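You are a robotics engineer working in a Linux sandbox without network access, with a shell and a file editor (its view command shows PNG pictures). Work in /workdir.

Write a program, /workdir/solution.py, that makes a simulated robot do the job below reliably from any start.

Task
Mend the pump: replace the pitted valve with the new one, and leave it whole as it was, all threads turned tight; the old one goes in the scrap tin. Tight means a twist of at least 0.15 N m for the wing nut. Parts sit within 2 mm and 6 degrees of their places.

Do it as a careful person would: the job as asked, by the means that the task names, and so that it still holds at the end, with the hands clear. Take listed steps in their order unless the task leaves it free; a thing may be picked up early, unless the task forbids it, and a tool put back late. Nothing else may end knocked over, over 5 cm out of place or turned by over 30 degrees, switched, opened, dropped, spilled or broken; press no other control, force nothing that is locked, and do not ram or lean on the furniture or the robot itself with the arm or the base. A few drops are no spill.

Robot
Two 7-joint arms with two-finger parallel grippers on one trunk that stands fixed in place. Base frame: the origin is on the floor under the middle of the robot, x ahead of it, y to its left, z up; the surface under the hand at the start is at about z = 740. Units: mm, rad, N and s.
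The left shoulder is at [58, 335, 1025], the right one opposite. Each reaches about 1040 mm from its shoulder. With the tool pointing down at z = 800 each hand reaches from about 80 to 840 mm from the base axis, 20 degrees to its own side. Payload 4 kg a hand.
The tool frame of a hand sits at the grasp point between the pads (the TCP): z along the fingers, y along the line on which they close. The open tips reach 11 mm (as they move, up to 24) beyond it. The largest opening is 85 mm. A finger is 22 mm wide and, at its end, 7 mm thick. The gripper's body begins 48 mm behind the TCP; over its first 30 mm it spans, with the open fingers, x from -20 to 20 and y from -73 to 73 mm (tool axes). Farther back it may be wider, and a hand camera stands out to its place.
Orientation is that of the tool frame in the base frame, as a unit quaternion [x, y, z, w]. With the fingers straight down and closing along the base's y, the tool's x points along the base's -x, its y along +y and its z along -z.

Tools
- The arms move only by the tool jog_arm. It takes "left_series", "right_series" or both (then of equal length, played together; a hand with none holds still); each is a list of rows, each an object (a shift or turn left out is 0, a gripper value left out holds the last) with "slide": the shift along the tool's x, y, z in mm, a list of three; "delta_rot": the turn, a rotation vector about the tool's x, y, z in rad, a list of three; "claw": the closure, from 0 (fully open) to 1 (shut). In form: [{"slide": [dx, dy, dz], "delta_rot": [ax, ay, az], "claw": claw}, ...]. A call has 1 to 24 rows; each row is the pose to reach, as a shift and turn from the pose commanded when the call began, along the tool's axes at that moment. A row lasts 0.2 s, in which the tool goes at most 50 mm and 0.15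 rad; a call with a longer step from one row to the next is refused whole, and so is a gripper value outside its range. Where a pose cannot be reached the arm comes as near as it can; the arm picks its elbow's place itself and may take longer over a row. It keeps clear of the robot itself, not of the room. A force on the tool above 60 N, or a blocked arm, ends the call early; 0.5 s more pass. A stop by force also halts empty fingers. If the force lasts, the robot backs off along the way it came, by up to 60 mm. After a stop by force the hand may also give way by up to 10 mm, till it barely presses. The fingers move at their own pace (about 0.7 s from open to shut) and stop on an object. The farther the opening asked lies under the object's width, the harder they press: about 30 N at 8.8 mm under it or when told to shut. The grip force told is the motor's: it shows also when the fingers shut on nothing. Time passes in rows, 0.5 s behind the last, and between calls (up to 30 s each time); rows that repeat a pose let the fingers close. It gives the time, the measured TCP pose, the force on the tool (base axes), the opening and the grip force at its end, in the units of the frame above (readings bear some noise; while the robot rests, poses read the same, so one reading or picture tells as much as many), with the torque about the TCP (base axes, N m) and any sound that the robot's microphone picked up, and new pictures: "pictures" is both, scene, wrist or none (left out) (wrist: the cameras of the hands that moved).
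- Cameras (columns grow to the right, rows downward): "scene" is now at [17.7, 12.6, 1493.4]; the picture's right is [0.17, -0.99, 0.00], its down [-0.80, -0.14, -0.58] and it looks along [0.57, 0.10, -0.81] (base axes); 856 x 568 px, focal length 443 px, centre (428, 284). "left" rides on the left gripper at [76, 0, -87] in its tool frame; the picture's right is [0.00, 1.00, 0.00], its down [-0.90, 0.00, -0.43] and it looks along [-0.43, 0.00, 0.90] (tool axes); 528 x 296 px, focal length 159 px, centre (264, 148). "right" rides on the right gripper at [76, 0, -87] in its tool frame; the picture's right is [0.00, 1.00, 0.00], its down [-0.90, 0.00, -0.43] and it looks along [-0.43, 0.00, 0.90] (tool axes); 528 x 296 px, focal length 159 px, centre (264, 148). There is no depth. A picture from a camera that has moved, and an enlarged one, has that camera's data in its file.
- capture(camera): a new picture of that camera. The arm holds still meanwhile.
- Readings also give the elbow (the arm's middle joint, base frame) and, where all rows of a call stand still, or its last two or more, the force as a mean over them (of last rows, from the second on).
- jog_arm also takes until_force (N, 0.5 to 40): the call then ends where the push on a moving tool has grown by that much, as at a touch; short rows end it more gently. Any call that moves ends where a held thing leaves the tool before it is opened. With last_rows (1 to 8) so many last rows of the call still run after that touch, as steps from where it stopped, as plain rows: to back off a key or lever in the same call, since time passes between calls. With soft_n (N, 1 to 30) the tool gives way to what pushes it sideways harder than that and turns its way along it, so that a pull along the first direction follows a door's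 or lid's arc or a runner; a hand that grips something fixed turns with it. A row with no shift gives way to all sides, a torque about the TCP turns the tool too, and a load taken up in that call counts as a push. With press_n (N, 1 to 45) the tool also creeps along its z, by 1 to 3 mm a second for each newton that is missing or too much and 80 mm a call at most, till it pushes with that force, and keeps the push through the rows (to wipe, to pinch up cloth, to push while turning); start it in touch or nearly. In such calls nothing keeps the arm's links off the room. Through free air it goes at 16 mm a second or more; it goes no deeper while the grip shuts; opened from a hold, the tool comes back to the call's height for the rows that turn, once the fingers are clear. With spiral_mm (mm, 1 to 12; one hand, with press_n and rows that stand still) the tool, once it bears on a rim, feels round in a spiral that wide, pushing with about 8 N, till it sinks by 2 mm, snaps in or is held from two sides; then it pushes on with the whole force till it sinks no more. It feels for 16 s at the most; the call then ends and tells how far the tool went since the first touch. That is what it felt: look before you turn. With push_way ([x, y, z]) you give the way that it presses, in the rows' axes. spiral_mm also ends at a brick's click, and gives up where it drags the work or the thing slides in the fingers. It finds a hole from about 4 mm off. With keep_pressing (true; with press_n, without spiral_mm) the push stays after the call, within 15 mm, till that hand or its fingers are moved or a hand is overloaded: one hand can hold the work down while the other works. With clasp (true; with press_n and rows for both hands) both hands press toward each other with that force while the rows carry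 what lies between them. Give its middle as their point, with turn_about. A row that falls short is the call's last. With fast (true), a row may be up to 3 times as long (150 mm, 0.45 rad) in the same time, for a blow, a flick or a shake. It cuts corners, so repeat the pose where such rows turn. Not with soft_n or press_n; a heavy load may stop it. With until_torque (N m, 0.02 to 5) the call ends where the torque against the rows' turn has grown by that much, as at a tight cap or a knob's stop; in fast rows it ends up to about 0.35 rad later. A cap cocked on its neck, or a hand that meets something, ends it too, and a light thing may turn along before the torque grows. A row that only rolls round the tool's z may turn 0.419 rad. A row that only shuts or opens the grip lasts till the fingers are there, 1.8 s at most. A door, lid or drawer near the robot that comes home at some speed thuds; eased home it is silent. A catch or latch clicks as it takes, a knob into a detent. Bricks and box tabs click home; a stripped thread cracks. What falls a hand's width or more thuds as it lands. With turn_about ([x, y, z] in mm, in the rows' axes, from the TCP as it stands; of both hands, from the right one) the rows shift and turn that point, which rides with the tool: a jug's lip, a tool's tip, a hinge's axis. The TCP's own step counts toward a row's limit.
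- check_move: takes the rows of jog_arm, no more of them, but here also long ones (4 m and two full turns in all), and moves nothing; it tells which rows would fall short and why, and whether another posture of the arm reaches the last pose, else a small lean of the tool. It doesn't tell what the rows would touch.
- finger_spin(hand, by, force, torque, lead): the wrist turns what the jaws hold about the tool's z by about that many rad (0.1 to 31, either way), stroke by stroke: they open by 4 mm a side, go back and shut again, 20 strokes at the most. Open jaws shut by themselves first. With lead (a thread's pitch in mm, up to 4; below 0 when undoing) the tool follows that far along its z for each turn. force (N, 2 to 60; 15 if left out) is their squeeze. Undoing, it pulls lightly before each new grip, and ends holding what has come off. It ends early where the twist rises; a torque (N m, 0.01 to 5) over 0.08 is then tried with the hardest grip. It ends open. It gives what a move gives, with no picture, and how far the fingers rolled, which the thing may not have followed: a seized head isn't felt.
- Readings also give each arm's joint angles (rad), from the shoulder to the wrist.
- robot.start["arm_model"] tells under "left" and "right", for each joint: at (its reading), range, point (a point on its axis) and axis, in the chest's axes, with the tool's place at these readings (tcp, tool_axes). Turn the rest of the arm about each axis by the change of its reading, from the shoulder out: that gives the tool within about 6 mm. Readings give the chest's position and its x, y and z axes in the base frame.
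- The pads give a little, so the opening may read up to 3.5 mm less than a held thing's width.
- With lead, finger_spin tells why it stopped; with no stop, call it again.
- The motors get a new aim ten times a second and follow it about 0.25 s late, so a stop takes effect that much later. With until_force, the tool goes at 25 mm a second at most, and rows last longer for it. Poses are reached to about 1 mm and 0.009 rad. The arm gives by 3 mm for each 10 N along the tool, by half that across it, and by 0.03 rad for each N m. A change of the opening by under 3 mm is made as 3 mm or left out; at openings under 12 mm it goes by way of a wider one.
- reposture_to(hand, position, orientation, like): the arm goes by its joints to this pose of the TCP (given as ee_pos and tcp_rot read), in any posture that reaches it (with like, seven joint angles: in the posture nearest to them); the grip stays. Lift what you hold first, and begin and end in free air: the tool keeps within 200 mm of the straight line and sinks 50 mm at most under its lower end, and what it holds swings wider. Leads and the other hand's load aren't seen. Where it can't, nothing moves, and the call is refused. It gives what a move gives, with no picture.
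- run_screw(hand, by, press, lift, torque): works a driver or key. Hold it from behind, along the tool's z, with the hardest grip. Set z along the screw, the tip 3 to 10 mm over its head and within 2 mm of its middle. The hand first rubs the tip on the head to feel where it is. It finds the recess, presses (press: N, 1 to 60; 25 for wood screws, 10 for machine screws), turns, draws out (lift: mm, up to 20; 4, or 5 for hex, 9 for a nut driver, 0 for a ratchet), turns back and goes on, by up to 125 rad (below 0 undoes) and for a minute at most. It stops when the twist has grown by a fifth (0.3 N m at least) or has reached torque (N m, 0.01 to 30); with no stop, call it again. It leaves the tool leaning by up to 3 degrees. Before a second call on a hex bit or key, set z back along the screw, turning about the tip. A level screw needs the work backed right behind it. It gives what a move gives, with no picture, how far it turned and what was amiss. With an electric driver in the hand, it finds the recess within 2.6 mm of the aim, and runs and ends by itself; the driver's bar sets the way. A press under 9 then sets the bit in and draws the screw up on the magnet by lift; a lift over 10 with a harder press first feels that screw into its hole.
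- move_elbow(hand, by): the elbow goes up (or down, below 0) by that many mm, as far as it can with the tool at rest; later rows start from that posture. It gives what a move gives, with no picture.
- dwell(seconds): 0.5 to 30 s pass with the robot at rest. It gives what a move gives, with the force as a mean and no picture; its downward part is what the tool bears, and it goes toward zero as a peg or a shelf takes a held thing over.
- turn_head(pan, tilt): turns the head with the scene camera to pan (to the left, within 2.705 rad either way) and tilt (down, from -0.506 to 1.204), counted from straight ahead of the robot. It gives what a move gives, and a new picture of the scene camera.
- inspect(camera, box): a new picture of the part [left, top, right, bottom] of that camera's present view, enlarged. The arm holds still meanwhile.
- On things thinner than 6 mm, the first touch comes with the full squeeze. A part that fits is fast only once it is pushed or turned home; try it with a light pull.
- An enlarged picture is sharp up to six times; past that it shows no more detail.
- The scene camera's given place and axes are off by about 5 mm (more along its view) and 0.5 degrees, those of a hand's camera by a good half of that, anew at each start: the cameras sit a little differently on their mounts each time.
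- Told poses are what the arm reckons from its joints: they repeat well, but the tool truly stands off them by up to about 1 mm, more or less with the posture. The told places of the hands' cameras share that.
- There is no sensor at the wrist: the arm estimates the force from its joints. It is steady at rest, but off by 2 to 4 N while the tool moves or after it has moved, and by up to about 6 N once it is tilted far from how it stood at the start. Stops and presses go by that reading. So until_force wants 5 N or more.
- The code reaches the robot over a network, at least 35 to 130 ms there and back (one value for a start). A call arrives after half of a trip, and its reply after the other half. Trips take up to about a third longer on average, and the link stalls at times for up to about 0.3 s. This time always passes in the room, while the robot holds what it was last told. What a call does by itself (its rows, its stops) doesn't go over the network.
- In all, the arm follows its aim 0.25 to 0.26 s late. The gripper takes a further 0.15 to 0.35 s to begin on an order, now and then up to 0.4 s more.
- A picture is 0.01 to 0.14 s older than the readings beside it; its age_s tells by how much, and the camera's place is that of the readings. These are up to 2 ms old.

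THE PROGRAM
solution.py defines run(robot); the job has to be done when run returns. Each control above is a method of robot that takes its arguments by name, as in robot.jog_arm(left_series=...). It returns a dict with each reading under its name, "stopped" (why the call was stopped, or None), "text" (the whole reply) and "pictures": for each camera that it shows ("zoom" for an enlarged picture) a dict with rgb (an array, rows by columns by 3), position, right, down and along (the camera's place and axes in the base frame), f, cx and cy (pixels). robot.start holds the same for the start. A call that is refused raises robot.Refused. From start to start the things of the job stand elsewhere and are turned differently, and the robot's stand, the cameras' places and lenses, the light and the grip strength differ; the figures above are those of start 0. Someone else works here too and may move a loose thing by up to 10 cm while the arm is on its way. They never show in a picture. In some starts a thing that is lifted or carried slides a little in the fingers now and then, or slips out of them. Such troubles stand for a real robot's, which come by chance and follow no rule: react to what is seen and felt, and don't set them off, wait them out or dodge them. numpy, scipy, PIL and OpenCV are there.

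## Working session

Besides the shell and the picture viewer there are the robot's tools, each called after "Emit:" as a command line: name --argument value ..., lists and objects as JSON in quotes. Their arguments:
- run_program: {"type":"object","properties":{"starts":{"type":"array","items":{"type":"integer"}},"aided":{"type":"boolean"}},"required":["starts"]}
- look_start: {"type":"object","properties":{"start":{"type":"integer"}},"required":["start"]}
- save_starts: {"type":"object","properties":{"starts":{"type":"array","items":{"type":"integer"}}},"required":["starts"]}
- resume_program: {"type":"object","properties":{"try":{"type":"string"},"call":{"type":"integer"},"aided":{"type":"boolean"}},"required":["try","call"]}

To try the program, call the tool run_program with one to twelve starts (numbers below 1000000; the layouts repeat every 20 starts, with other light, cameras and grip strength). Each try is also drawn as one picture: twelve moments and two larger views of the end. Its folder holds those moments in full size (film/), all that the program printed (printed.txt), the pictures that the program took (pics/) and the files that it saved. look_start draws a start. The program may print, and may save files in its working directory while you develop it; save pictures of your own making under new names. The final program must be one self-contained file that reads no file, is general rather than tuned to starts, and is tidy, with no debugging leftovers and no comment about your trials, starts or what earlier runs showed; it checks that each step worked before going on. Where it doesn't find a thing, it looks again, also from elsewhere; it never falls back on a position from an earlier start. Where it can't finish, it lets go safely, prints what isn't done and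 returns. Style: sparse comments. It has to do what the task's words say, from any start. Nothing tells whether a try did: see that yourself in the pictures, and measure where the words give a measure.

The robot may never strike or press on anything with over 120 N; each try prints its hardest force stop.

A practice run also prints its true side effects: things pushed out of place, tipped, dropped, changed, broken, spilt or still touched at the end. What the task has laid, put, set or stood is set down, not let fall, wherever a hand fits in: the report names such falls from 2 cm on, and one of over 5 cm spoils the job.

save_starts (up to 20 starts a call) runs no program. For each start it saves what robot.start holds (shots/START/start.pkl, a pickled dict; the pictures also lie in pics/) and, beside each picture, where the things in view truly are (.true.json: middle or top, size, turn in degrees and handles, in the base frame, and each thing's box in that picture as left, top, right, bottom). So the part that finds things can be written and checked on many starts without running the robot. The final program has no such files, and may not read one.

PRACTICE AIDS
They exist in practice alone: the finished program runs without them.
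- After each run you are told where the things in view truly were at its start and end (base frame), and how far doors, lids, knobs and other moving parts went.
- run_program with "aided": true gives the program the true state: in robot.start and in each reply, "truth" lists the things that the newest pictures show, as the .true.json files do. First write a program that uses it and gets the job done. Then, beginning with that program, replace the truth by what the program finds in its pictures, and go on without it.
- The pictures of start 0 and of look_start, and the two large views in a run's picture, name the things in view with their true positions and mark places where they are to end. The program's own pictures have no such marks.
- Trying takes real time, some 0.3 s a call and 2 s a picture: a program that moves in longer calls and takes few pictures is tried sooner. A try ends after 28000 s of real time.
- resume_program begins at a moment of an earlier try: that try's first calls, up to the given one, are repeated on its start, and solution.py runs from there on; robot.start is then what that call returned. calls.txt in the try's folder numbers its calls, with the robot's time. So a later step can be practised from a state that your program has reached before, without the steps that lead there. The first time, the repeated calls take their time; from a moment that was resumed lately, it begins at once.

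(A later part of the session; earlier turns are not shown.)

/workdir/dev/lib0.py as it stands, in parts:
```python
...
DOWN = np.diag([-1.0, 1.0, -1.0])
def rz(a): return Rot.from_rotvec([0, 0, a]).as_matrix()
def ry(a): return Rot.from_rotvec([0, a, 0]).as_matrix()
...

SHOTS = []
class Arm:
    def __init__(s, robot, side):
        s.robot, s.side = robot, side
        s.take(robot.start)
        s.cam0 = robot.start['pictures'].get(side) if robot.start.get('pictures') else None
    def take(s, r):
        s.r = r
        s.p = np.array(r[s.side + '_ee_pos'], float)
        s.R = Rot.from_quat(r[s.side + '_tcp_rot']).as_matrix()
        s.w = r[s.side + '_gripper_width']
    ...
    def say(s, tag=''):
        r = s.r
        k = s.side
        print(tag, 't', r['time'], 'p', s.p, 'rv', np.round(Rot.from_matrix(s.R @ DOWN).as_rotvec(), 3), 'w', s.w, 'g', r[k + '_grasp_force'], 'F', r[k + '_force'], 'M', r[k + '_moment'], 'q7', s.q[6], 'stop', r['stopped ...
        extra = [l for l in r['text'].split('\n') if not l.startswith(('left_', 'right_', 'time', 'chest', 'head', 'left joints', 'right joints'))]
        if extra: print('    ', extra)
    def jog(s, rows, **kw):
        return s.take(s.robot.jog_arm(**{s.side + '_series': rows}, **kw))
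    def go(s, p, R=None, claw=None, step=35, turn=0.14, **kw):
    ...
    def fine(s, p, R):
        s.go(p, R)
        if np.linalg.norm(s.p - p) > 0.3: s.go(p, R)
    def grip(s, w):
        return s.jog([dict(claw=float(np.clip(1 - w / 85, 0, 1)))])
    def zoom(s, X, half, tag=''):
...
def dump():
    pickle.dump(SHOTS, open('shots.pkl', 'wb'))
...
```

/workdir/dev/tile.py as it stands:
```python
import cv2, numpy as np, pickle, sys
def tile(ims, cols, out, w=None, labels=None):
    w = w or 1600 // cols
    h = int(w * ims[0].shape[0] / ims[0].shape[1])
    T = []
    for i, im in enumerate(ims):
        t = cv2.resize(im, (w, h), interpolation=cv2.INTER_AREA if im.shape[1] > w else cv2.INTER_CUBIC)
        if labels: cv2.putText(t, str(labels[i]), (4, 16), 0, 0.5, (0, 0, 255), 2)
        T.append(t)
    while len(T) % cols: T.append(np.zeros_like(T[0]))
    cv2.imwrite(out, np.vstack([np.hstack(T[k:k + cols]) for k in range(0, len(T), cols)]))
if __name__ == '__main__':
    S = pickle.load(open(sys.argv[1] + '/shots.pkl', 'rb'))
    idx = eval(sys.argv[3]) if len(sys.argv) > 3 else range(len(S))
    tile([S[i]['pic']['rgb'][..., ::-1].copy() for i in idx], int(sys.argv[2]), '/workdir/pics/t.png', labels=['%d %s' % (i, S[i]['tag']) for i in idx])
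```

View /workdir/pics/t.png

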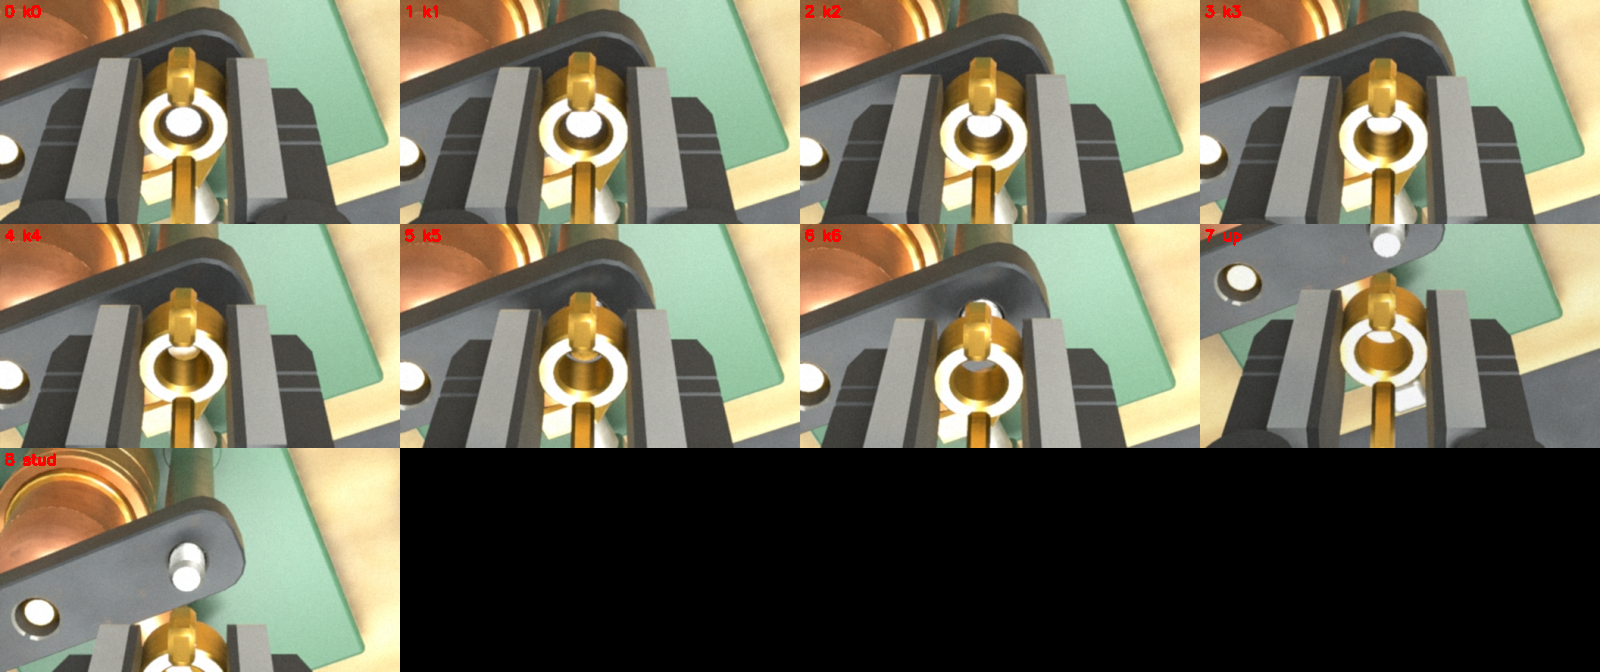

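```bash
cd /workdir
cat > dev/e3.py <<'EOF'
def show(r, *names): print([(t['name'], t['centre'], t['yaw'], t['tilt'], t['size'], t['foot_top_z']) for t in r['truth'] if any(n in t['name'] for n in names)])
def roll(A, a, **kw):
    n = int(np.ceil(abs(a) / 0.41))
    return A.jog([dict(delta_rot=[0, 0, a * (i + 1) / n]) for i in range(n)], **kw)
def yawto(A, y0, y1):
    if abs(y1 - y0) > 0.01: roll(A, y0 - y1)
def put(A, xy, z, yaw, w):
    R = rz(yaw) @ DOWN
    A.go([xy[0], xy[1], A.p[2]], R); A.say('over')
    A.go([xy[0], xy[1], z + 6], R)
    A.go([xy[0], xy[1], z - 6], R, step=3, until_force=5); A.say('down')
    A.grip(w)
    A.go(A.p + [0, 0, 40], R)
def run(robot):
    t0 = time.time()
    L, R = Arm(robot, 'left'), Arm(robot, 'right')
    L.f = 159.3
    c = np.array([515., 0, 864])
    L.zoom(L.p + [0, 0, -15], 44, 'nut in hand')
    roll(L, 2 * np.pi, fast=True); L.say('fast')
    put(L, [430, 130], 755 + 26.5, -0.4, 44)
    L.zoom([430, 130, 765], 44, 'nut on board'); show(L.r, 'nut')
    L.go(L.p * [1, 1, 0] + [0, 0, 930])
    n = c + [0, -40, 0]
    L.go([n[0], n[1], 930], rz(np.pi / 2) @ DOWN)
    L.fine([n[0], n[1], 895.5], rz(np.pi / 2) @ DOWN)
    a = np.pi * 1.5 - 0.4
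    for k in range(14):
        L.grip(0)
        roll(L, -a, fast=True); L.say('turned')
        z0 = L.p[2]
        if k >= 5:
            L.jog([dict(slide=[0, 0, -3.5])]); L.say('pulled')
            if L.p[2] - z0 > 2.5: break
            L.jog([dict(slide=[0, 0, 3.5])])
        L.jog([dict(slide=[0, 0, -1.25 * a / 6.28], claw=1 - 44 / 85)] * 4)
        a = 2 * np.pi
        roll(L, a, fast=True)
    L.go(L.p + [0, 0, 25]); L.say('up')
    roll(L, 2 * np.pi, fast=True)
    put(L, [430, -110], 755 + 26.5, -0.4, 44)
    Y = rz(np.pi / 2) @ DOWN
    L.go(L.p * [1, 1, 0] + [0, 0, 930])
    L.fine([c[0], c[1], 930], Y)
    L.zoom(c, 66, 'bar on pump')
    L.fine([c[0], c[1], 861 + 24], Y)
    L.grip(0); L.say('bar')
    L.go(L.p + [0, 0, 35], step=8); L.say('bar up')
    L.zoom(L.p + [0, 0, -20], 110, 'bar in hand'); show(L.r, 'bar')
    put(L, [400, 0], 757 + 24, np.pi / 2, 44)
    L.zoom([400, 0, 760], 88, 'bar on board'); show(L.r, 'bar')
    L.go(L.p * [1, 1, 0] + [0, 0, 930], claw=1 - 54 / 85)
    L.fine([c[0], c[1], 930], Y)
    L.zoom(c + [0, 0, -20], 66, 'vessel on pump')
    L.fine([c[0], c[1], 824 + 23], Y)
    L.grip(0); L.say('vessel')
    L.zoom(c + [0, 0, -25], 66, 'vessel held')
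    L.go(L.p + [0, 0, 75], step=8); L.say('vessel up')
    L.zoom(L.p + [0, 0, -10], 66, 'vessel in hand'); show(L.r, 'vessel', 'valve')
    put(L, [430, 200], 755 + 36, np.pi / 2, 60)
    L.zoom([430, 200, 780], 66, 'vessel on board'); show(L.r, 'vessel', 'valve')
    L.go(L.p * [1, 1, 0] + [0, 0, 930])
    for yaw in [np.pi / 2, 0]:
        L.fine([c[0], c[1], 915], rz(yaw) @ DOWN)
        L.zoom([c[0], c[1], 815], 44, 'old valve'); show(L.r, 'valve')
        L.zoom([c[0], c[1], 850], 100, 'pump')
    dump()
EOF
cat dev/lib0.py dev/e3.py > solution.py; tail -2 runs/007_start1/calls.txt
```

```text
96 151.9 s inspect
97 152.1 s inspect
```

Emit:
resume_program --try "007_start1" --call 97 --aided true

```text
start 1: the program ran to its end; ended at 330 s after 88 calls; force stops 0; side effects: none; picture: runs/008_start1/film.png
truly, at the start (base frame, mm): new valve middle [565.0, 121.0, 773.0], turned 31.0 degrees; air vessel middle [515.0, 0.0, 838.0], turned -90.0 degrees; clamp bar middle [515.0, 0.0, 864.0], turned -90.0 degrees; wing nut middle [515.0, 40.0, 879.0], turned -90.0 degrees; wing nut middle [515.0, -40.0, 879.0], turned -90.0 degrees; pump tin top [580.0, -175.0, 759.0], turned -90.0 degrees; scrap tin middle [580.0, -175.0, 766.0], turned -90.0 degrees; feed pump middle [545.0, 0.0, 817.0], turned -90.0 degrees; pump kit board middle [510.0, 0.0, 758.0], turned -90.0 degrees; safety valve middle [455.0, 315.0, 769.0], turned -90.0 degrees; grease cup middle [375.0, 315.0, 758.0], turned -90.0 degrees; engine lamp middle [453.0, 385.0, 773.0], turned -90.0 degrees
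truly, at the end (base frame, mm): new valve middle [565.0, 121.0, 773.0], turned 31.0 degrees; air vessel middle [430.0, 200.0, 782.0], turned -90.0 degrees; clamp bar middle [401.0, 0.0, 760.0], turned -90.0 degrees; wing nut middle [430.0, 130.0, 765.0], turned 157.0 degrees; wing nut middle [430.0, -110.0, 765.0], turned 157.0 degrees; pitted valve middle [515.0, 0.0, 816.0], turned -90.0 degrees; pump tin top [580.0, -175.0, 759.0], turned -90.0 degrees; feed pump middle [545.0, 0.0, 817.0], turned -90.0 degrees; pump kit board middle [510.0, 0.0, 758.0], turned -90.0 degrees; scrap tin middle [580.0, -175.0, 766.0], turned -90.0 degrees; leaflet middle [846.0, -41.0, 873.0], turned -91.0 degrees; safety valve middle [455.0, 315.0, 769.0], turned -90.0 degrees; wooden tray middle [470.0, -420.0, 754.0], turned -90.0 degrees; grease cup middle [375.0, 315.0, 758.0], turned -90.0 degrees; engine lamp middle [453.0, 385.0, 773.0], turned -90.0 degrees; carrying block middle [570.0, 395.0, 752.0], turned -90.0 degrees
+02 2.000e-01 9.203e+02] rv [-0.002  0.     1.568] w 21.9 g 42.6 F [1.1, 1.0, -2.2] M [-0.09, 0.12, -0.11] q7 0.443 stop None
down t 299.9 p [400.2  -1.  781.9] rv [0.    0.    1.571] w 21.9 g 42.9 F [-0.3, -0.7, -1.0] M [0.13, 0.01, 0.06] q7 0.323 stop stopped in row 4 (left hand): the force on the tool changed by as much as was asked; the commanded pose now lies on the row's line, as far along as the tool got
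     ["stopped in row 4 (left hand): the force on the tool changed by as much as was asked; the commanded pose now lies on the row's line, as far along as the tool got"]
[('clamp bar', [401.0, 0.0, 760.0], -90.0, 0, [106.0, 22.0, 10.0], [755.0, 765.0])]
vessel t 309.8 p [5.150e+02 3.000e-01 8.468e+02] rv [-0.002 -0.004  1.571] w 36.0 g 42.3 F [-0.8, 0.5, 0.8] M [-0.08, -0.13, -0.05] q7 0.592 stop None
vessel up t 312.5 p [5.146e+02 1.000e-01 9.226e+02] rv [-0.002 -0.002  1.569] w 36.0 g 42.7 F [0.3, 0.4, -2.4] M [-0.09, 0.03, -0.07] q7 0.639 stop None
[('new valve', [565.0, 121.0, 773.0], 31.0, 0, [26.0, 26.0, 36.0], [755.0, 791.0]), ('air vessel', [515.0, 0.0, 914.0], -90.0, 0, [40.0, 40.0, 55.0], [887.0, 942.0]), ('safety valve', [455.0, 315.0, 769.0], -90.0, 0, [38.0, 38.0, 58.0], [740.0, 798.0])]
over t 314.6 p [430.2 199.7 922.8] rv [0.    0.002 1.569] w 36.0 g 42.5 F [0.2, -0.8, -0.7] M [0.02, -0.03, 0.11] q7 0.89 stop None
down t 317.6 p [429.9 200.5 791.1] rv [0.002 0.    1.569] w 36.0 g 42.5 F [-1.1, 1.1, 2.0] M [-0.2, -0.09, 0.09] q7 0.695 stop stopped in row 4 (left hand): the force on the tool changed by as much as was asked; the commanded pose now lies on the row's line, as far along as the tool got
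     ["stopped in row 4 (left hand): the force on the tool changed by as much as was asked; the commanded pose now lies on the row's line, as far along as the tool got"]
[('new valve', [565.0, 121.0, 773.0], 31.0, 0, [26.0, 26.0, 36.0], [755.0, 791.0]), ('air vessel', [430.0, 200.0, 782.0], -90.0, 0, [40.0, 40.0, 55.0], [755.0, 810.0]), ('safety valve', [455.0, 315.0, 769.0], -90.0, 0, [38.0, 38.0, 58.0], [740.0, 798.0])]
[('new valve', [565.0, 121.0, 773.0], 31.0, 0, [26.0, 26.0, 36.0], [755.0, 791.0]), ('safety valve', [455.0, 315.0, 769.0], -90.0, 0, [38.0, 38.0, 58.0], [740.0, 798.0])]
[('new valve', [565.0, 121.0, 773.0], 31.0, 0, [26.0, 26.0, 36.0], [755.0, 791.0]), ('pitted valve', [515.0, 0.0, 816.0], -90.0, 0, [26.0, 26.0, 36.0], [798.0, 834.0]), ('safety valve', [455.0, 315.0, 769.0], -90.0, 0, [38.0, 38.0, 58.0], [740.0, 798.0])]
```

```bash
cd /workdir; d=$(ls -d runs/* | tail -1); echo $d; cut -c1-250 $d/printed.txt | head -32;  python3 dev/tile.py $d 3
```

```text
runs/008_start1
fast t 158.1 p [515.3  40.  936.8] rv [-0.004 -0.002 -0.399] w 15.9 g 42.5 F [-0.5, -0.4, 0.3] M [-0.04, -0.11, -0.09] q7 2.311 stop None
over t 159.6 p [429.6 130.8 936.6] rv [ 0.    -0.004 -0.403] w 15.9 g 42.6 F [0.1, -0.8, 0.5] M [0.12, -0.06, -0.05] q7 2.197 stop None
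down t 162.8 p [429.9 130.3 782.2] rv [ 0.004  0.    -0.403] w 15.9 g 42.8 F [-0.4, 0.2, 1.3] M [0.05, 0.05, 0.02] q7 2.014 stop stopped in row 4 (left hand): the force on the tool changed by as much as was asked; the commanded pose now lies on the r
     ["stopped in row 4 (left hand): the force on the tool changed by as much as was asked; the commanded pose now lies on the row's line, as far along as the tool got"]
[('wing nut', [430.0, 130.0, 765.0], 157.0, 0, [34.0, 16.0, 21.0], [755.0, 776.0]), ('wing nut', [515.0, -40.0, 879.0], -90.0, 0, [34.0, 16.0, 21.0], [869.0, 890.0])]
turned t 177.7 p [514.8 -40.  896.6] rv [-0.002 -0.004 -0.401] w 15.9 g 42.9 F [1.4, 1.1, 2.1] M [-0.01, -0.07, -0.07] q7 -2.759 stop None
turned t 192.9 p [515.3 -40.2 897.5] rv [-0.002 -0.006 -0.401] w 15.9 g 42.8 F [2.4, 0.5, 3.8] M [0.11, -0.1, -0.02] q7 -2.747 stop None
turned t 207.9 p [515.3 -40.4 898.7] rv [-0.002 -0.008 -0.399] w 15.9 g 42.9 F [2.7, -0.4, 0.2] M [0.14, 0.05, -0.07] q7 -2.752 stop None
turned t 222.7 p [515.  -40.2 900.3] rv [ 0.    -0.004 -0.397] w 15.9 g 42.6 F [-0.4, 0.5, 2.5] M [0.17, 0.08, -0.05] q7 -2.756 stop None
turned t 237.6 p [515.3 -40.2 901.7] rv [-0.002 -0.008 -0.399] w 15.9 g 42.7 F [1.8, 0.5, 3.2] M [-0.09, 0.12, -0.15] q7 -2.756 stop None
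turned t 252.4 p [515.1 -40.3 902.9] rv [-0.002 -0.006 -0.403] w 15.9 g 42.3 F [3.2, 0.0, 1.3] M [-0.02, 0.0, -0.19] q7 -2.759 stop None
pulled t 253.2 p [515.  -40.3 902.9] rv [-0.002 -0.006 -0.403] w 15.9 g 42.6 F [4.6, -0.9, -3.2] M [-0.07, -0.05, -0.2] q7 -2.759 stop None
turned t 269.6 p [514.8 -40.5 903.3] rv [-0.002 -0.006 -0.399] w 15.9 g 43.0 F [1.3, 1.3, 2.2] M [-0.11, 0.06, 0.01] q7 -2.768 stop None
pulled t 270.4 p [514.3 -40.3 906. ] rv [-0.004 -0.006 -0.403] w 15.9 g 42.7 F [0.3, 0.5, -1.2] M [-0.09, 0.01, 0.0] q7 -2.766 stop None
up t 271.3 p [514.6 -39.4 931.4] rv [-0.004 -0.006 -0.403] w 15.9 g 43.2 F [0.8, 0.9, -1.6] M [-0.16, 0.07, -0.18] q7 -2.789 stop None
over t 278.7 p [ 429.6 -109.3  931.2] rv [ 0.    -0.002 -0.405] w 15.9 g 43.1 F [0.5, 0.7, 0.2] M [-0.19, -0.05, -0.03] q7 2.189 stop None
down t 281.9 p [ 430.1 -110.   781.4] rv [ 0.002  0.002 -0.399] w 15.9 g 42.8 F [1.1, -0.6, 1.5] M [0.12, 0.13, 0.03] q7 2.077 stop stopped in row 4 (left hand): the force on the tool changed by as much as was asked; the commanded pose now lies on th
     ["stopped in row 4 (left hand): the force on the tool changed by as much as was asked; the commanded pose now lies on the row's line, as far along as the tool got"]
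bar t 294.0 p [ 5.151e+02 -4.000e-01  8.856e+02] rv [0.004 0.    1.568] w 21.9 g 42.9 F [-1.6, -0.2, 0.2] M [0.07, -0.19, 0.08] q7 0.62 stop None
bar up t 295.6 p [515.  -0. 921.] rv [ 0.004 -0.002  1.569] w 21.9 g 43.1 F [-0.8, -0.7, -1.8] M [0.08, -0.06, -0.05] q7 0.642 stop None
[('clamp bar', [515.0, 0.0, 899.0], -90.0, 0, [106.0, 22.0, 10.0], [894.0, 904.0])]
over t 297.1 p [3.994e+02 2.000e-01 9.203e+02] rv [-0.002  0.     1.568] w 21.9 g 42.6 F [1.1, 1.0, -2.2] M [-0.09, 0.12, -0.11] q7 0.443 stop None
down t 299.9 p [400.2  -1.  781.9] rv [0.    0.    1.571] w 21.9 g 42.9 F [-0.3, -0.7, -1.0] M [0.13, 0.01, 0.06] q7 0.323 stop stopped in row 4 (left hand): the force on the tool changed by as much as was asked; the commanded pose now lies on the ro
     ["stopped in row 4 (left hand): the force on the tool changed by as much as was asked; the commanded pose now lies on the row's line, as far along as the tool got"]
[('clamp bar', [401.0, 0.0, 760.0], -90.0, 0, [106.0, 22.0, 10.0], [755.0, 765.0])]
vessel t 309.8 p [5.150e+02 3.000e-01 8.468e+02] rv [-0.002 -0.004  1.571] w 36.0 g 42.3 F [-0.8, 0.5, 0.8] M [-0.08, -0.13, -0.05] q7 0.592 stop None
vessel up t 312.5 p [5.146e+02 1.000e-01 9.226e+02] rv [-0.002 -0.002  1.569] w 36.0 g 42.7 F [0.3, 0.4, -2.4] M [-0.09, 0.03, -0.07] q7 0.639 stop None
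[('new valve', [565.0, 121.0, 773.0], 31.0, 0, [26.0, 26.0, 36.0], [755.0, 791.0]), ('air vessel', [515.0, 0.0, 914.0], -90.0, 0, [40.0, 40.0, 55.0], [887.0, 942.0]), ('safety valve', [455.0, 315.0, 769.0], -90.0, 0, [38.0, 38.0, 58.0], [740.0, 798.0
over t 314.6 p [430.2 199.7 922.8] rv [0.    0.002 1.569] w 36.0 g 42.5 F [0.2, -0.8, -0.7] M [0.02, -0.03, 0.11] q7 0.89 stop None
down t 317.6 p [429.9 200.5 791.1] rv [0.002 0.    1.569] w 36.0 g 42.5 F [-1.1, 1.1, 2.0] M [-0.2, -0.09, 0.09] q7 0.695 stop stopped in row 4 (left hand): the force on the tool changed by as much as was asked; the commanded pose now lies on the row
     ["stopped in row 4 (left hand): the force on the tool changed by as much as was asked; the commanded pose now lies on the row's line, as far along as the tool got"]
[('new valve', [565.0, 121.0, 773.0], 31.0, 0, [26.0, 26.0, 36.0], [755.0, 791.0]), ('air vessel', [430.0, 200.0, 782.0], -90.0, 0, [40.0, 40.0, 55.0], [755.0, 810.0]), ('safety valve', [455.0, 315.0, 769.0], -90.0, 0, [38.0, 38.0, 58.0], [740.0, 798
```

View /workdir/pics/t.png

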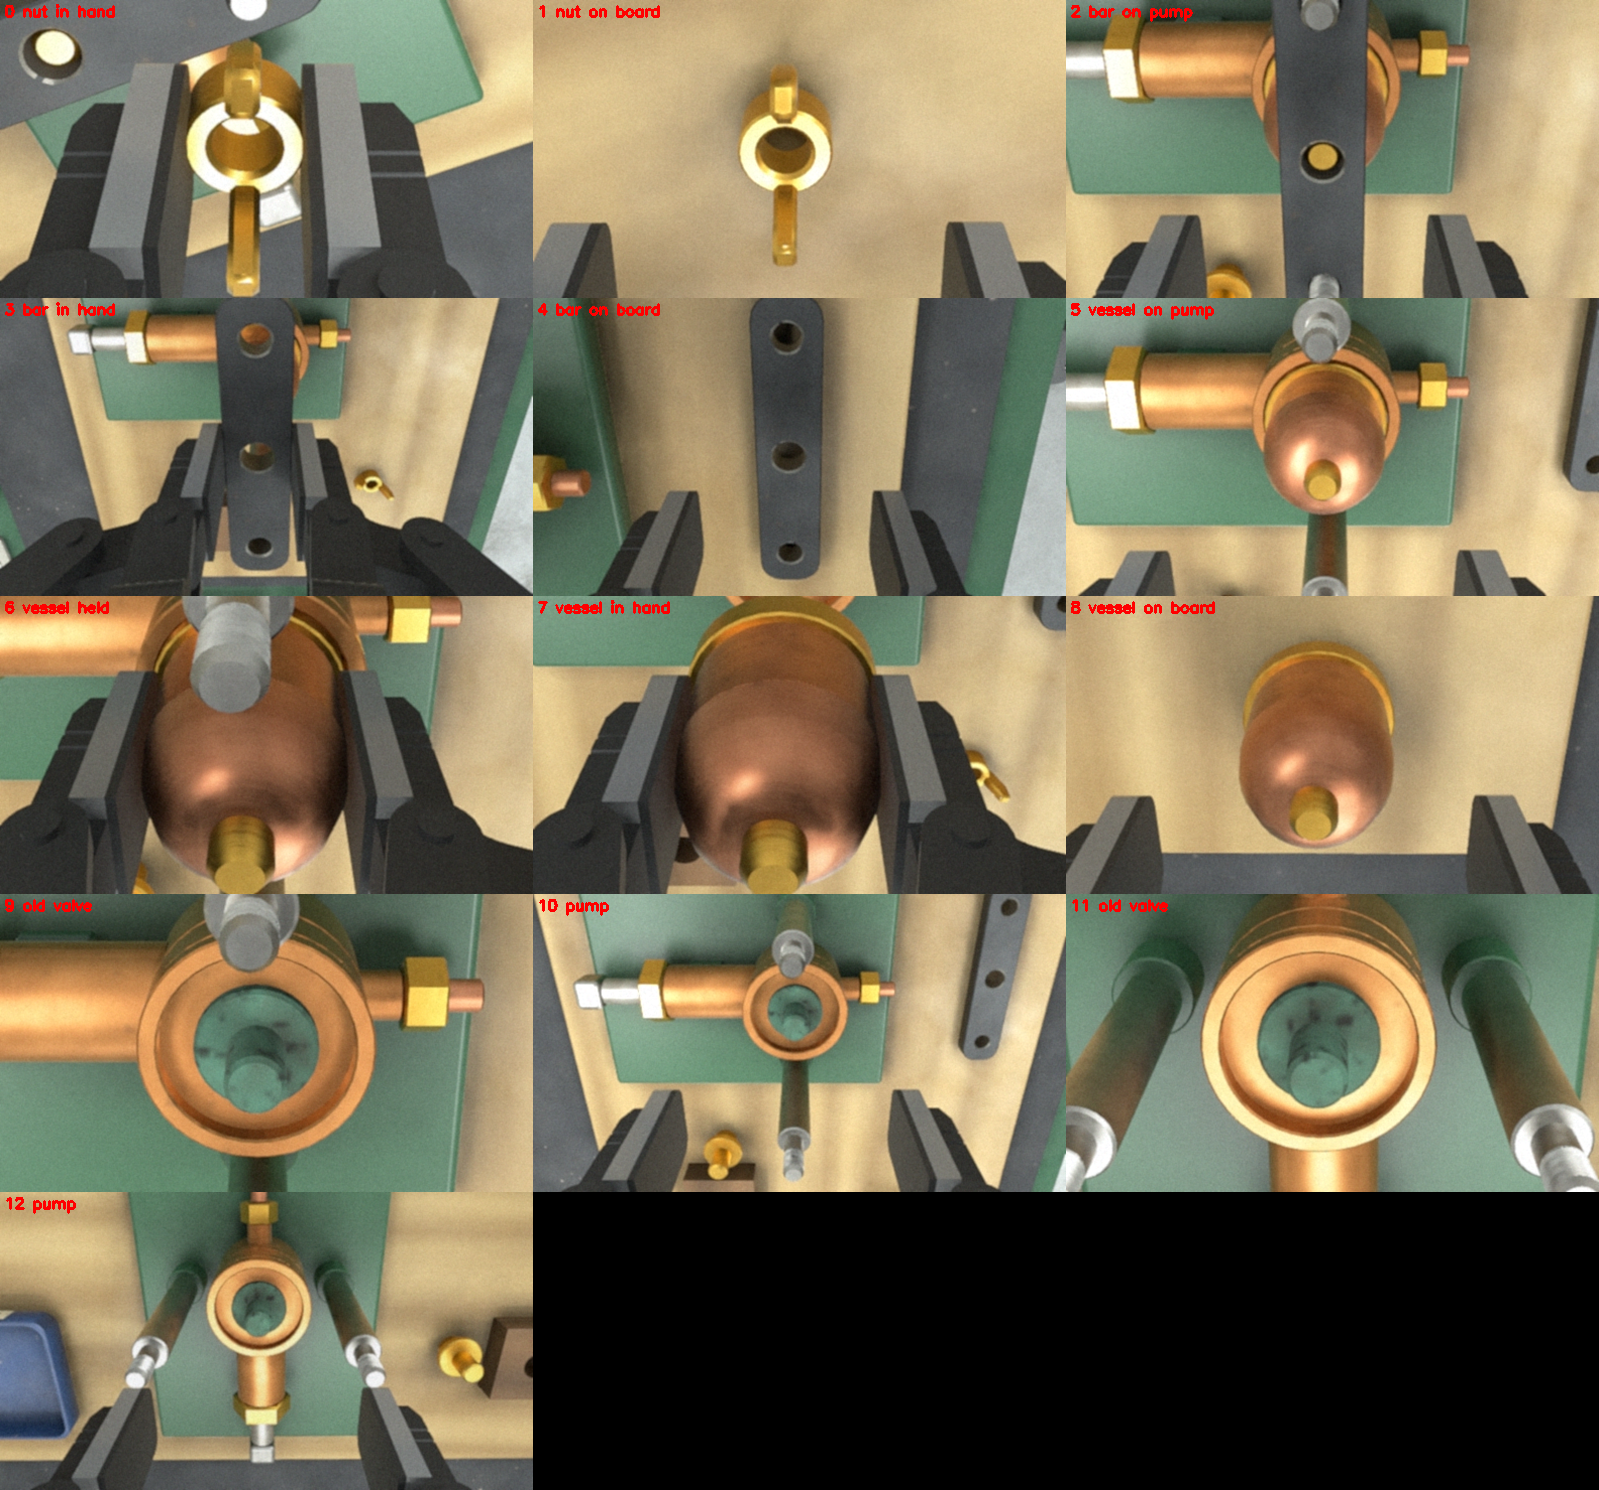

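```bash
cd /workdir
python3 - <<'EOF'
s=open('dev/lib0.py').read()
s=s.replace("SHOTS = []","""SHOTS = []
_log = open('log.txt', 'w', buffering=1)
np.set_printoptions(suppress=True, precision=3, linewidth=200)
_print = print
def print(*a): _print(*a, file=_log)
def show(r, *names): print([(t['name'], t['centre'], t['yaw'], t['tilt']) for t in r['truth'] if any(n in t['name'] for n in names)])
def roll(A, a, **kw):
    n = int(np.ceil(abs(a) / 0.41))
    return A.jog([dict(delta_rot=[0, 0, a * (i + 1) / n]) for i in range(n)], **kw)
""")
s=s.replace("'stop', r['stopped'])","'stop', str(r['stopped'])[:70])").replace("'left joints', 'right joints'","'left joints', 'right joints', 'stopped'")
open('dev/lib0.py','w').write(s)
EOF
cat > dev/e4.py <<'EOF'
def put(A, xy, z, yaw, w):
    R = rz(yaw) @ DOWN
    A.go([xy[0], xy[1], A.p[2]], R)
    A.fine([xy[0], xy[1], z + 18], R)
    A.go([xy[0], xy[1], z - 6], R, step=3, until_force=6); A.say('down')
    A.grip(w)
    A.go(A.p + [0, 0, 40], R)
def pick(A, xy, z, yaw, w, up):
    R = rz(yaw) @ DOWN
    A.go(A.p * [1, 1, 0] + [0, 0, 930])
    A.go([xy[0], xy[1], 930], R, claw=1 - w / 85)
    A.fine([xy[0], xy[1], z], R)
    A.grip(0); A.say('picked')
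    A.go([xy[0], xy[1], up], R, step=15)
def run(robot):
    L, R = Arm(robot, 'left'), Arm(robot, 'right')
    L.f = 159.3
    c = np.array([515., 0, 864])
    T = ry(-0.8) @ DOWN
    L.go([565, 121, 930], DOWN, claw=0.4)
    L.go([565, 121, 930], T)
    L.fine([555, 121, 835], T)
    L.zoom([565, 121, 773], 44, 'valve side')
    L.zoom([515, 0, 820], 100, 'pump side')
    L.go([555, 121, 880], T)
    L.go([430, 130, 880], T)
    L.fine([430, 130, 845], T)
    L.zoom([430, 130, 765], 44, 'nut side')
    L.zoom([430, 200, 782], 66, 'vessel side')
    L.go([430, 130, 900], DOWN)
    L.fine([430, 130, 860], rz(1.2) @ DOWN)
    L.zoom([430, 130, 765], 44, 'nut wing')
    L.fine([480, 160, 850], DOWN)
    L.zoom([565, 121, 773], 44, 'valve far')
    L.fine([600, 121, 830], DOWN)
    L.zoom([565, 121, 773], 44, 'valve top')
    L.fine([480, 140, 850], DOWN)
    for w in [85, 50, 25, 0]:
        L.grip(w)
        L.zoom(L.p + [0, 0, -10], 88, 'fingers %d' % w)
    pick(L, c, 820 + 24, 0, 24, 900)
    L.zoom(L.p + [0, 0, -20], 44, 'old in hand')
    L.go([515, 0, 930])
    put(L, [580, -175], 759 + 46, 0, 30)
    L.zoom([580, -175, 770], 100, 'tin'); show(L.r, 'valve')
    L.go(L.p * [1, 1, 0] + [0, 0, 930])
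    L.fine([535, 0, 915], DOWN)
    L.zoom([515, 0, 815], 44, 'empty')
    L.fine([515, 0, 915], rz(np.pi / 2) @ DOWN)
    L.zoom([515, 0, 815], 44, 'empty')
    pick(L, [565, 121], 777 + 24, 0, 30, 930)
    L.zoom(L.p + [0, 0, -20], 44, 'new in hand')
    put(L, [516, 0.7], 820 + 24, 0, 24)
    L.zoom([515, 0, 815], 44, 'new in'); show(L.r, 'valve')
    pick(L, [430, 200], 791, np.pi / 2, 56, 930)
    put(L, [516, 0.7], 847, np.pi / 2, 56)
    L.zoom([515, 0, 835], 66, 'vessel in'); show(L.r, 'vessel')
    pick(L, [401, 0], 781, np.pi / 2, 44, 930)
    put(L, [516, 0.7], 885, np.pi / 2, 44)
    L.zoom([515, 0, 865], 66, 'bar on'); show(L.r, 'bar')
    pick(L, [430, 130], 781.5, -0.4, 44, 930)
    L.go([515, 40, 930])
    roll(L, -2 * np.pi)
    L.fine([515.7, 40.7, 912], L.R)
    L.jog([dict(slide=[0, 0, 2 * i]) for i in range(1, 10)], until_force=6); L.say('nut touches')
    L.zoom([515, 40, 885], 44, 'nut on stud'); show(L.r, 'nut')
    dump()
EOF
cat dev/lib0.py dev/e4.py > solution.py; tail -1 runs/008_start1/calls.txt
```

```text
185 329.9 s inspect
```

Emit:
resume_program --try "008_start1" --call 185 --aided true

```text
start 1: the program ran to its end; ended at 465 s after 106 calls; force stops 0; side effects: pump bridge is still touched; pump nut0 is still touched; picture: runs/009_start1/film.png
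truly, at the start (base frame, mm): new valve middle [565.0, 121.0, 773.0], turned 31.0 degrees; air vessel middle [515.0, 0.0, 838.0], turned -90.0 degrees; clamp bar middle [515.0, 0.0, 864.0], turned -90.0 degrees; wing nut middle [515.0, 40.0, 879.0], turned -90.0 degrees; wing nut middle [515.0, -40.0, 879.0], turned -90.0 degrees; pump tin top [580.0, -175.0, 759.0], turned -90.0 degrees; scrap tin middle [580.0, -175.0, 766.0], turned -90.0 degrees; feed pump middle [545.0, 0.0, 817.0], turned -90.0 degrees; pump kit board middle [510.0, 0.0, 758.0], turned -90.0 degrees; safety valve middle [455.0, 315.0, 769.0], turned -90.0 degrees; grease cup middle [375.0, 315.0, 758.0], turned -90.0 degrees; engine lamp middle [453.0, 385.0, 773.0], turned -90.0 degrees
truly, at the end (base frame, mm): new valve middle [517.0, 0.0, 852.0], turned 33.0 degrees; air vessel middle [518.0, -2.0, 867.0], turned -90.0 degrees; clamp bar middle [518.0, -1.0, 895.0], turned -90.0 degrees; wing nut middle [516.0, 41.0, 901.0], turned 155.0 degrees; wing nut middle [430.0, -111.0, 765.0], turned 157.0 degrees; pitted valve middle [515.0, -1.0, 816.0], turned -90.0 degrees; pump tin top [580.0, -175.0, 759.0], turned -90.0 degrees; feed pump middle [545.0, 0.0, 817.0], turned -90.0 degrees; pump kit board middle [510.0, 0.0, 758.0], turned -90.0 degrees; scrap tin middle [580.0, -175.0, 766.0], turned -90.0 degrees; safety valve middle [455.0, 315.0, 769.0], turned -90.0 degrees; leaflet middle [846.0, -41.0, 873.0], turned -91.0 degrees; wooden tray middle [470.0, -420.0, 754.0], turned -90.0 degrees; engine lamp middle [453.0, 385.0, 773.0], turned -90.0 degrees; carrying block middle [570.0, 395.0, 752.0], turned -90.0 degrees; grease cup middle [375.0, 385.0, 758.0], turned -90.0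 degrees
```

```bash
cd /workdir; d=$(ls -d runs/* | tail -1); echo $d; cut -c1-200 $d/log.txt;  python3 dev/tile.py $d 4; tail -1 $d/calls.txt
```

```text
runs/009_start1
picked t 369.3 p [517.   -0.2 856.9] rv [ 0.004 -0.006  0.004] w 0.0 g 32.8 F [-3.6, 5.3, 42.8] M [0.22, 0.17, -0.05] q7 1.972 stop None
down t 379.2 p [ 581.  -175.   799.6] rv [ 0.002 -0.002  0.004] w 0.0 g 31.3 F [0.5, 0.4, 0.0] M [-0.17, -0.01, -0.03] q7 2.278 stop None
[('new valve', [565.0, 121.0, 773.0], 31.0, 0), ('pitted valve', [514.0, 0.0, 816.0], -90.0, 0)]
picked t 397.4 p [565.1 121.1 801.7] rv [-0.004  0.002  0.   ] w 11.7 g 43.1 F [-0.6, -1.1, 0.0] M [0.09, -0.04, 0.0] q7 2.138 stop None
down t 404.3 p [517.4   0.2 875.6] rv [0.008 0.004 0.004] w 11.7 g 42.7 F [-0.7, 0.4, 3.9] M [0.03, -0.2, -0.05] q7 2.005 stop stopped in row 3 (left hand): the force on the tool changed by as much
[('new valve', [515.0, 0.0, 852.0], 31.0, 0), ('safety valve', [455.0, 315.0, 769.0], -90.0, 0)]
picked t 415.3 p [430.1 200.  791.5] rv [-0.002  0.     1.568] w 36.0 g 42.4 F [-0.8, 0.0, 0.4] M [-0.07, -0.25, 0.02] q7 0.7 stop None
down t 423.2 p [517.7  -2.1 871.5] rv [-0.018  0.007  1.568] w 36.0 g 42.7 F [-0.6, 0.1, 3.5] M [-0.02, -0.06, 0.08] q7 0.618 stop stopped in row 4 (left hand): the force on the tool changed by as muc
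[('air vessel', [517.0, -2.0, 867.0], -90.0, 0)]
picked t 432.9 p [401.4   0.3 781.9] rv [0.002 0.002 1.571] w 21.9 g 42.0 F [-0.3, 0.7, 2.1] M [-0.13, -0.03, -0.12] q7 0.333 stop None
down t 439.9 p [516.9  -0.8 911.5] rv [ 0.    -0.002  1.571] w 21.9 g 42.9 F [0.6, 0.0, 0.2] M [-0.03, 0.0, 0.12] q7 0.646 stop stopped in row 3 (left hand): the force on the tool changed by as much
[('clamp bar', [518.0, -2.0, 893.0], -90.0, 1)]
picked t 451.8 p [429.4 130.2 782. ] rv [ 0.     0.004 -0.397] w 15.9 g 42.7 F [0.3, 0.0, 0.0] M [-0.11, 0.04, -0.04] q7 2.171 stop None
nut touches t 464.8 p [515.8  40.1 917. ] rv [ 0.    -0.006 -0.403] w 15.9 g 42.5 F [-0.3, 0.5, 1.5] M [0.02, -0.06, -0.01] q7 -2.541 stop stopped in row 3 (left hand): the force on the tool changed b
[('wing nut', [516.0, 41.0, 901.0], 155.0, 5), ('wing nut', [430.0, -111.0, 765.0], 157.0, 0)]
291 464.9 s inspect
```

View /workdir/pics/t.png

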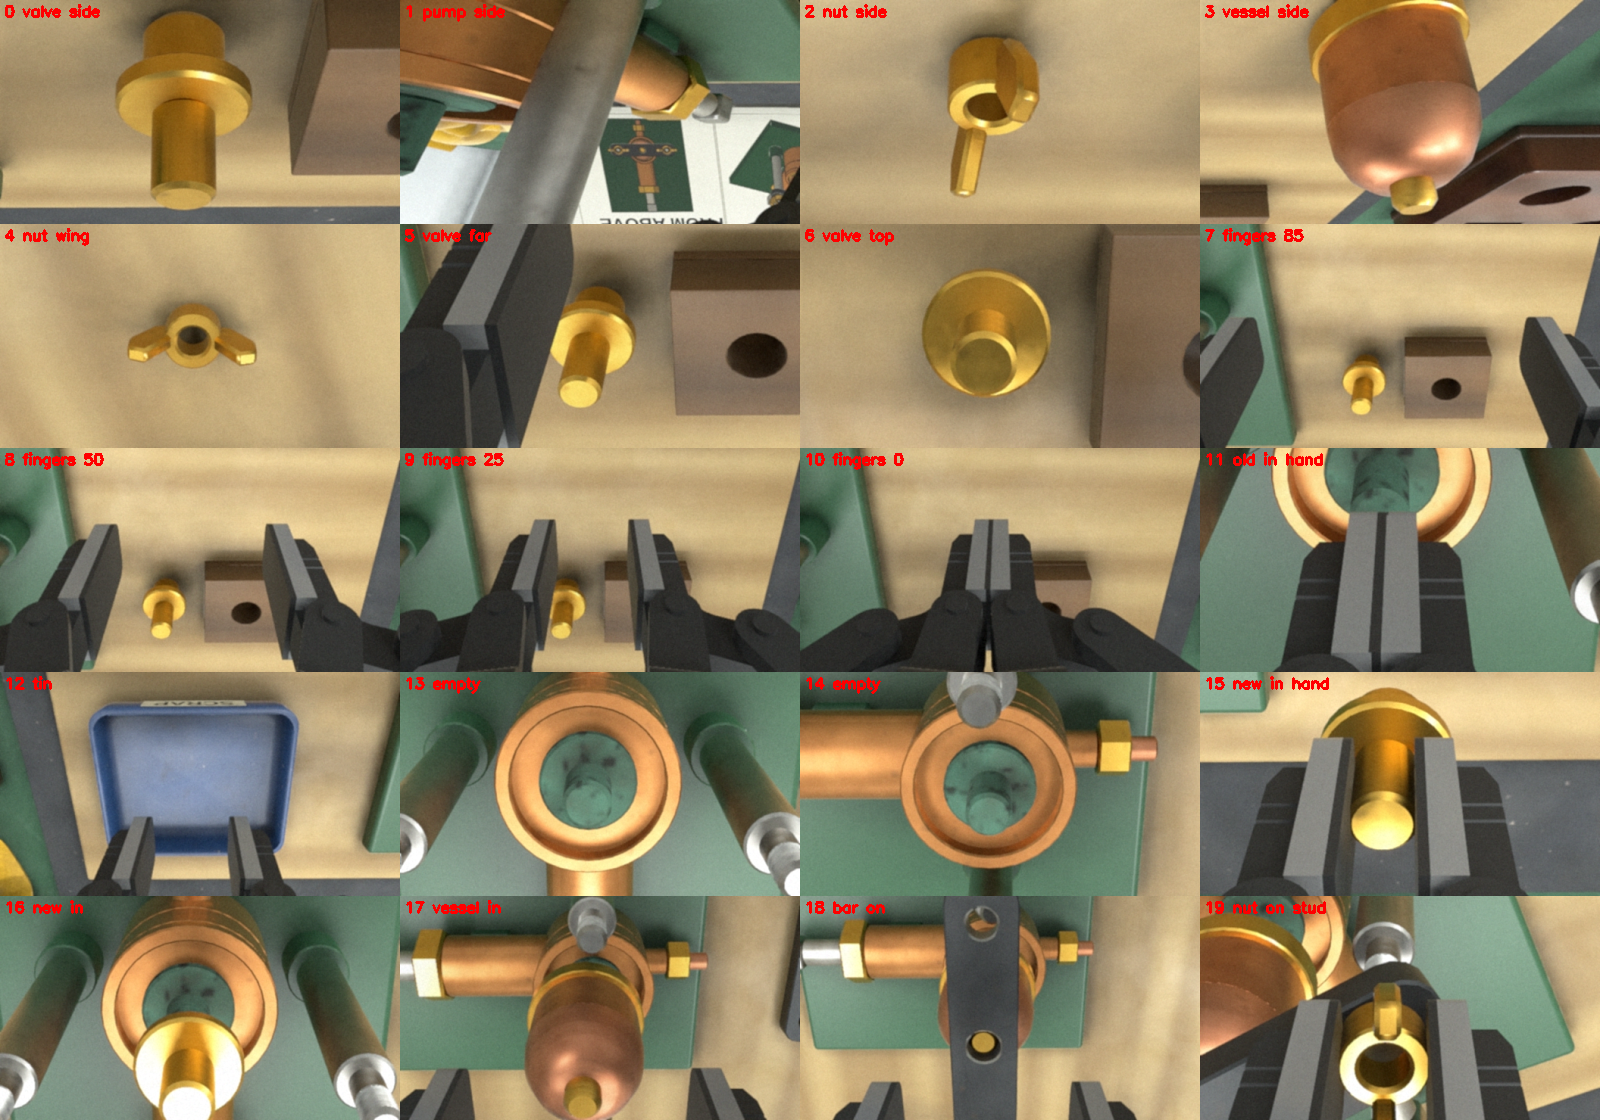

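```bash
cd /workdir; awk '$1>205 && $1<222' runs/009_start1/calls.txt | tr '\n' ';'
python3 - <<'EOF'
s=open('dev/e4.py').read()
a=s.index("    T = ry(-0.8)"); b=s.index("    pick(L, c, 820")
s=s[:a]+s[b:]
s=s.replace("pick(L, c, 820 + 24, 0, 24, 900)","pick(L, c, 820 + 24, np.pi / 2, 24, 900)").replace("put(L, [516, 0.7], 820 + 24, 0, 24)","put(L, [516, 0.7], 820 + 24, np.pi / 2, 24)")
s=s.replace("    A.grip(0); A.say('picked')","    A.grip(0); A.say('picked')\n    assert A.w > 8")
open('dev/e5.py','w').write(s)
EOF
cat dev/lib0.py dev/e5.py > solution.py
```

```text
206 353.2 s jog_arm;207 353.3 s inspect;208 355.4 s jog_arm;209 356.4 s jog_arm;210 357.8 s jog_arm;211 357.9 s inspect;212 359.3 s jog_arm;213 359.4 s inspect;214 360.6 s jog_arm;215 360.7 s inspect;216 362.1 s jog_arm;217 362.2 s inspect;218 363.4 s jog_arm;219 365.8 s jog_arm;220 367.0 s jog_arm;221 367.9 s jog_arm;
```

Emit:
resume_program --try "009_start1" --call 217 --aided true

```text
start 1: the program ran to its end; ended at 472 s after 74 calls; force stops 0; side effects: pump nut0 is still touched; picture: runs/010_start1/film.png
truly, at the start (base frame, mm): new valve middle [565.0, 121.0, 773.0], turned 31.0 degrees; air vessel middle [515.0, 0.0, 838.0], turned -90.0 degrees; clamp bar middle [515.0, 0.0, 864.0], turned -90.0 degrees; wing nut middle [515.0, 40.0, 879.0], turned -90.0 degrees; wing nut middle [515.0, -40.0, 879.0], turned -90.0 degrees; pump tin top [580.0, -175.0, 759.0], turned -90.0 degrees; scrap tin middle [580.0, -175.0, 766.0], turned -90.0 degrees; feed pump middle [545.0, 0.0, 817.0], turned -90.0 degrees; pump kit board middle [510.0, 0.0, 758.0], turned -90.0 degrees; safety valve middle [455.0, 315.0, 769.0], turned -90.0 degrees; grease cup middle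 [375.0, 315.0, 758.0], turned -90.0 degrees; engine lamp middle [453.0, 385.0, 773.0], turned -90.0 degrees
truly, at the end (base frame, mm): new valve middle [515.0, 0.0, 816.0], turned 122.0 degrees; air vessel middle [514.0, 0.0, 838.0], turned -93.0 degrees; clamp bar middle [554.0, -25.0, 795.0], turned -93.0 degrees; wing nut middle [515.0, 40.0, 887.0], turned 153.0 degrees; wing nut middle [430.0, -110.0, 765.0], turned 157.0 degrees; pitted valve middle [582.0, -175.0, 777.0], turned -180.0 degrees; pump tin top [580.0, -175.0, 759.0], turned -90.0 degrees; feed pump middle [545.0, 0.0, 817.0], turned -90.0 degrees; pump kit board middle [510.0, 0.0, 758.0], turned -90.0 degrees; scrap tin middle [580.0, -175.0, 766.0], turned -90.0 degrees; safety valve middle [455.0, 315.0, 769.0], turned -90.0 degrees; grease cup middle [375.0, 315.0, 758.0], turned -90.0 degrees; leaflet middle [846.0, -41.0, 873.0], turned -91.0 degrees; wooden tray middle [470.0, -420.0, 754.0], turned -90.0 degrees; engine lamp middle [453.0, 385.0, 773.0], turned -90.0 degrees; carrying block middle [570.0, 395.0, 752.0], turned -90.0 degrees
```

```bash
cd /workdir; d=$(ls -d runs/* | tail -1); echo $d; cut -c1-200 $d/log.txt;  python3 dev/tile.py $d 4; tail -1 $d/calls.txt
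```

```text
runs/010_start1
picked t 370.7 p [515.1  -0.2 844.3] rv [-0.004  0.002  1.572] w 12.0 g 42.9 F [-0.7, 1.3, 1.7] M [-0.18, -0.09, -0.02] q7 0.586 stop None
down t 380.6 p [ 580.9 -174.8  805.2] rv [ 0.004 -0.006  0.   ] w 12.0 g 42.9 F [0.3, 0.7, -0.4] M [-0.18, -0.03, 0.16] q7 2.285 stop stopped in row 8 (left hand): the force on the tool changed by as 
[('new valve', [565.0, 121.0, 773.0], 31.0, 0), ('pitted valve', [581.0, -175.0, 777.0], -180.0, 0)]
picked t 400.9 p [565.  121.  801.1] rv [-0.006  0.004 -0.002] w 12.0 g 43.0 F [0.8, -0.5, -0.6] M [-0.02, 0.12, -0.05] q7 2.231 stop None
down t 410.8 p [515.2   0.5 844. ] rv [-0.002  0.     1.574] w 11.7 g 42.7 F [-0.5, 0.0, 1.0] M [-0.08, -0.02, 0.07] q7 0.684 stop stopped in row 8 (left hand): the force on the tool changed by as muc
[('new valve', [515.0, 0.0, 816.0], 122.0, 0), ('pitted valve', [581.0, -175.0, 777.0], -180.0, 0), ('safety valve', [455.0, 315.0, 769.0], -90.0, 0)]
picked t 420.6 p [430.6 199.5 791.5] rv [-0.002  0.002  1.571] w 36.0 g 43.0 F [0.2, 0.6, 0.3] M [-0.18, 0.06, -0.04] q7 0.852 stop None
down t 429.6 p [515.8   0.8 853.1] rv [ 0.002 -0.004  1.572] w 36.0 g 43.1 F [0.2, 0.5, 2.4] M [-0.11, 0.03, 0.06] q7 0.691 stop stopped in row 6 (left hand): the force on the tool changed by as much
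[('air vessel', [515.0, 0.0, 838.0], -93.0, 0)]
picked t 439.1 p [401.4   0.2 780.9] rv [0.004 0.002 1.574] w 21.9 g 42.6 F [0.1, -1.1, 0.6] M [0.25, 0.06, 0.04] q7 0.457 stop None
down t 446.1 p [516.8   1.7 903.8] rv [-0.002 -0.002  1.571] w 21.9 g 42.6 F [-0.5, 0.8, -0.3] M [0.07, -0.16, -0.01] q7 0.723 stop stopped in row 3 (left hand): the force on the tool changed by as mu
[('clamp bar', [554.0, -25.0, 795.0], -93.0, 154)]
picked t 457.4 p [430.7 130.  781.5] rv [-0.002  0.    -0.399] w 15.9 g 42.3 F [0.1, 0.1, 1.4] M [-0.11, -0.06, -0.03] q7 2.285 stop None
nut touches t 471.4 p [515.7  39.8 903.2] rv [ 0.     0.002 -0.401] w 15.9 g 42.6 F [0.7, -0.4, 1.3] M [0.0, -0.01, 0.1] q7 -2.583 stop stopped in row 7 (left hand): the force on the tool changed by a
[('wing nut', [515.0, 40.0, 887.0], 153.0, 0), ('wing nut', [430.0, -110.0, 765.0], 157.0, 0)]
291 471.5 s inspect
```

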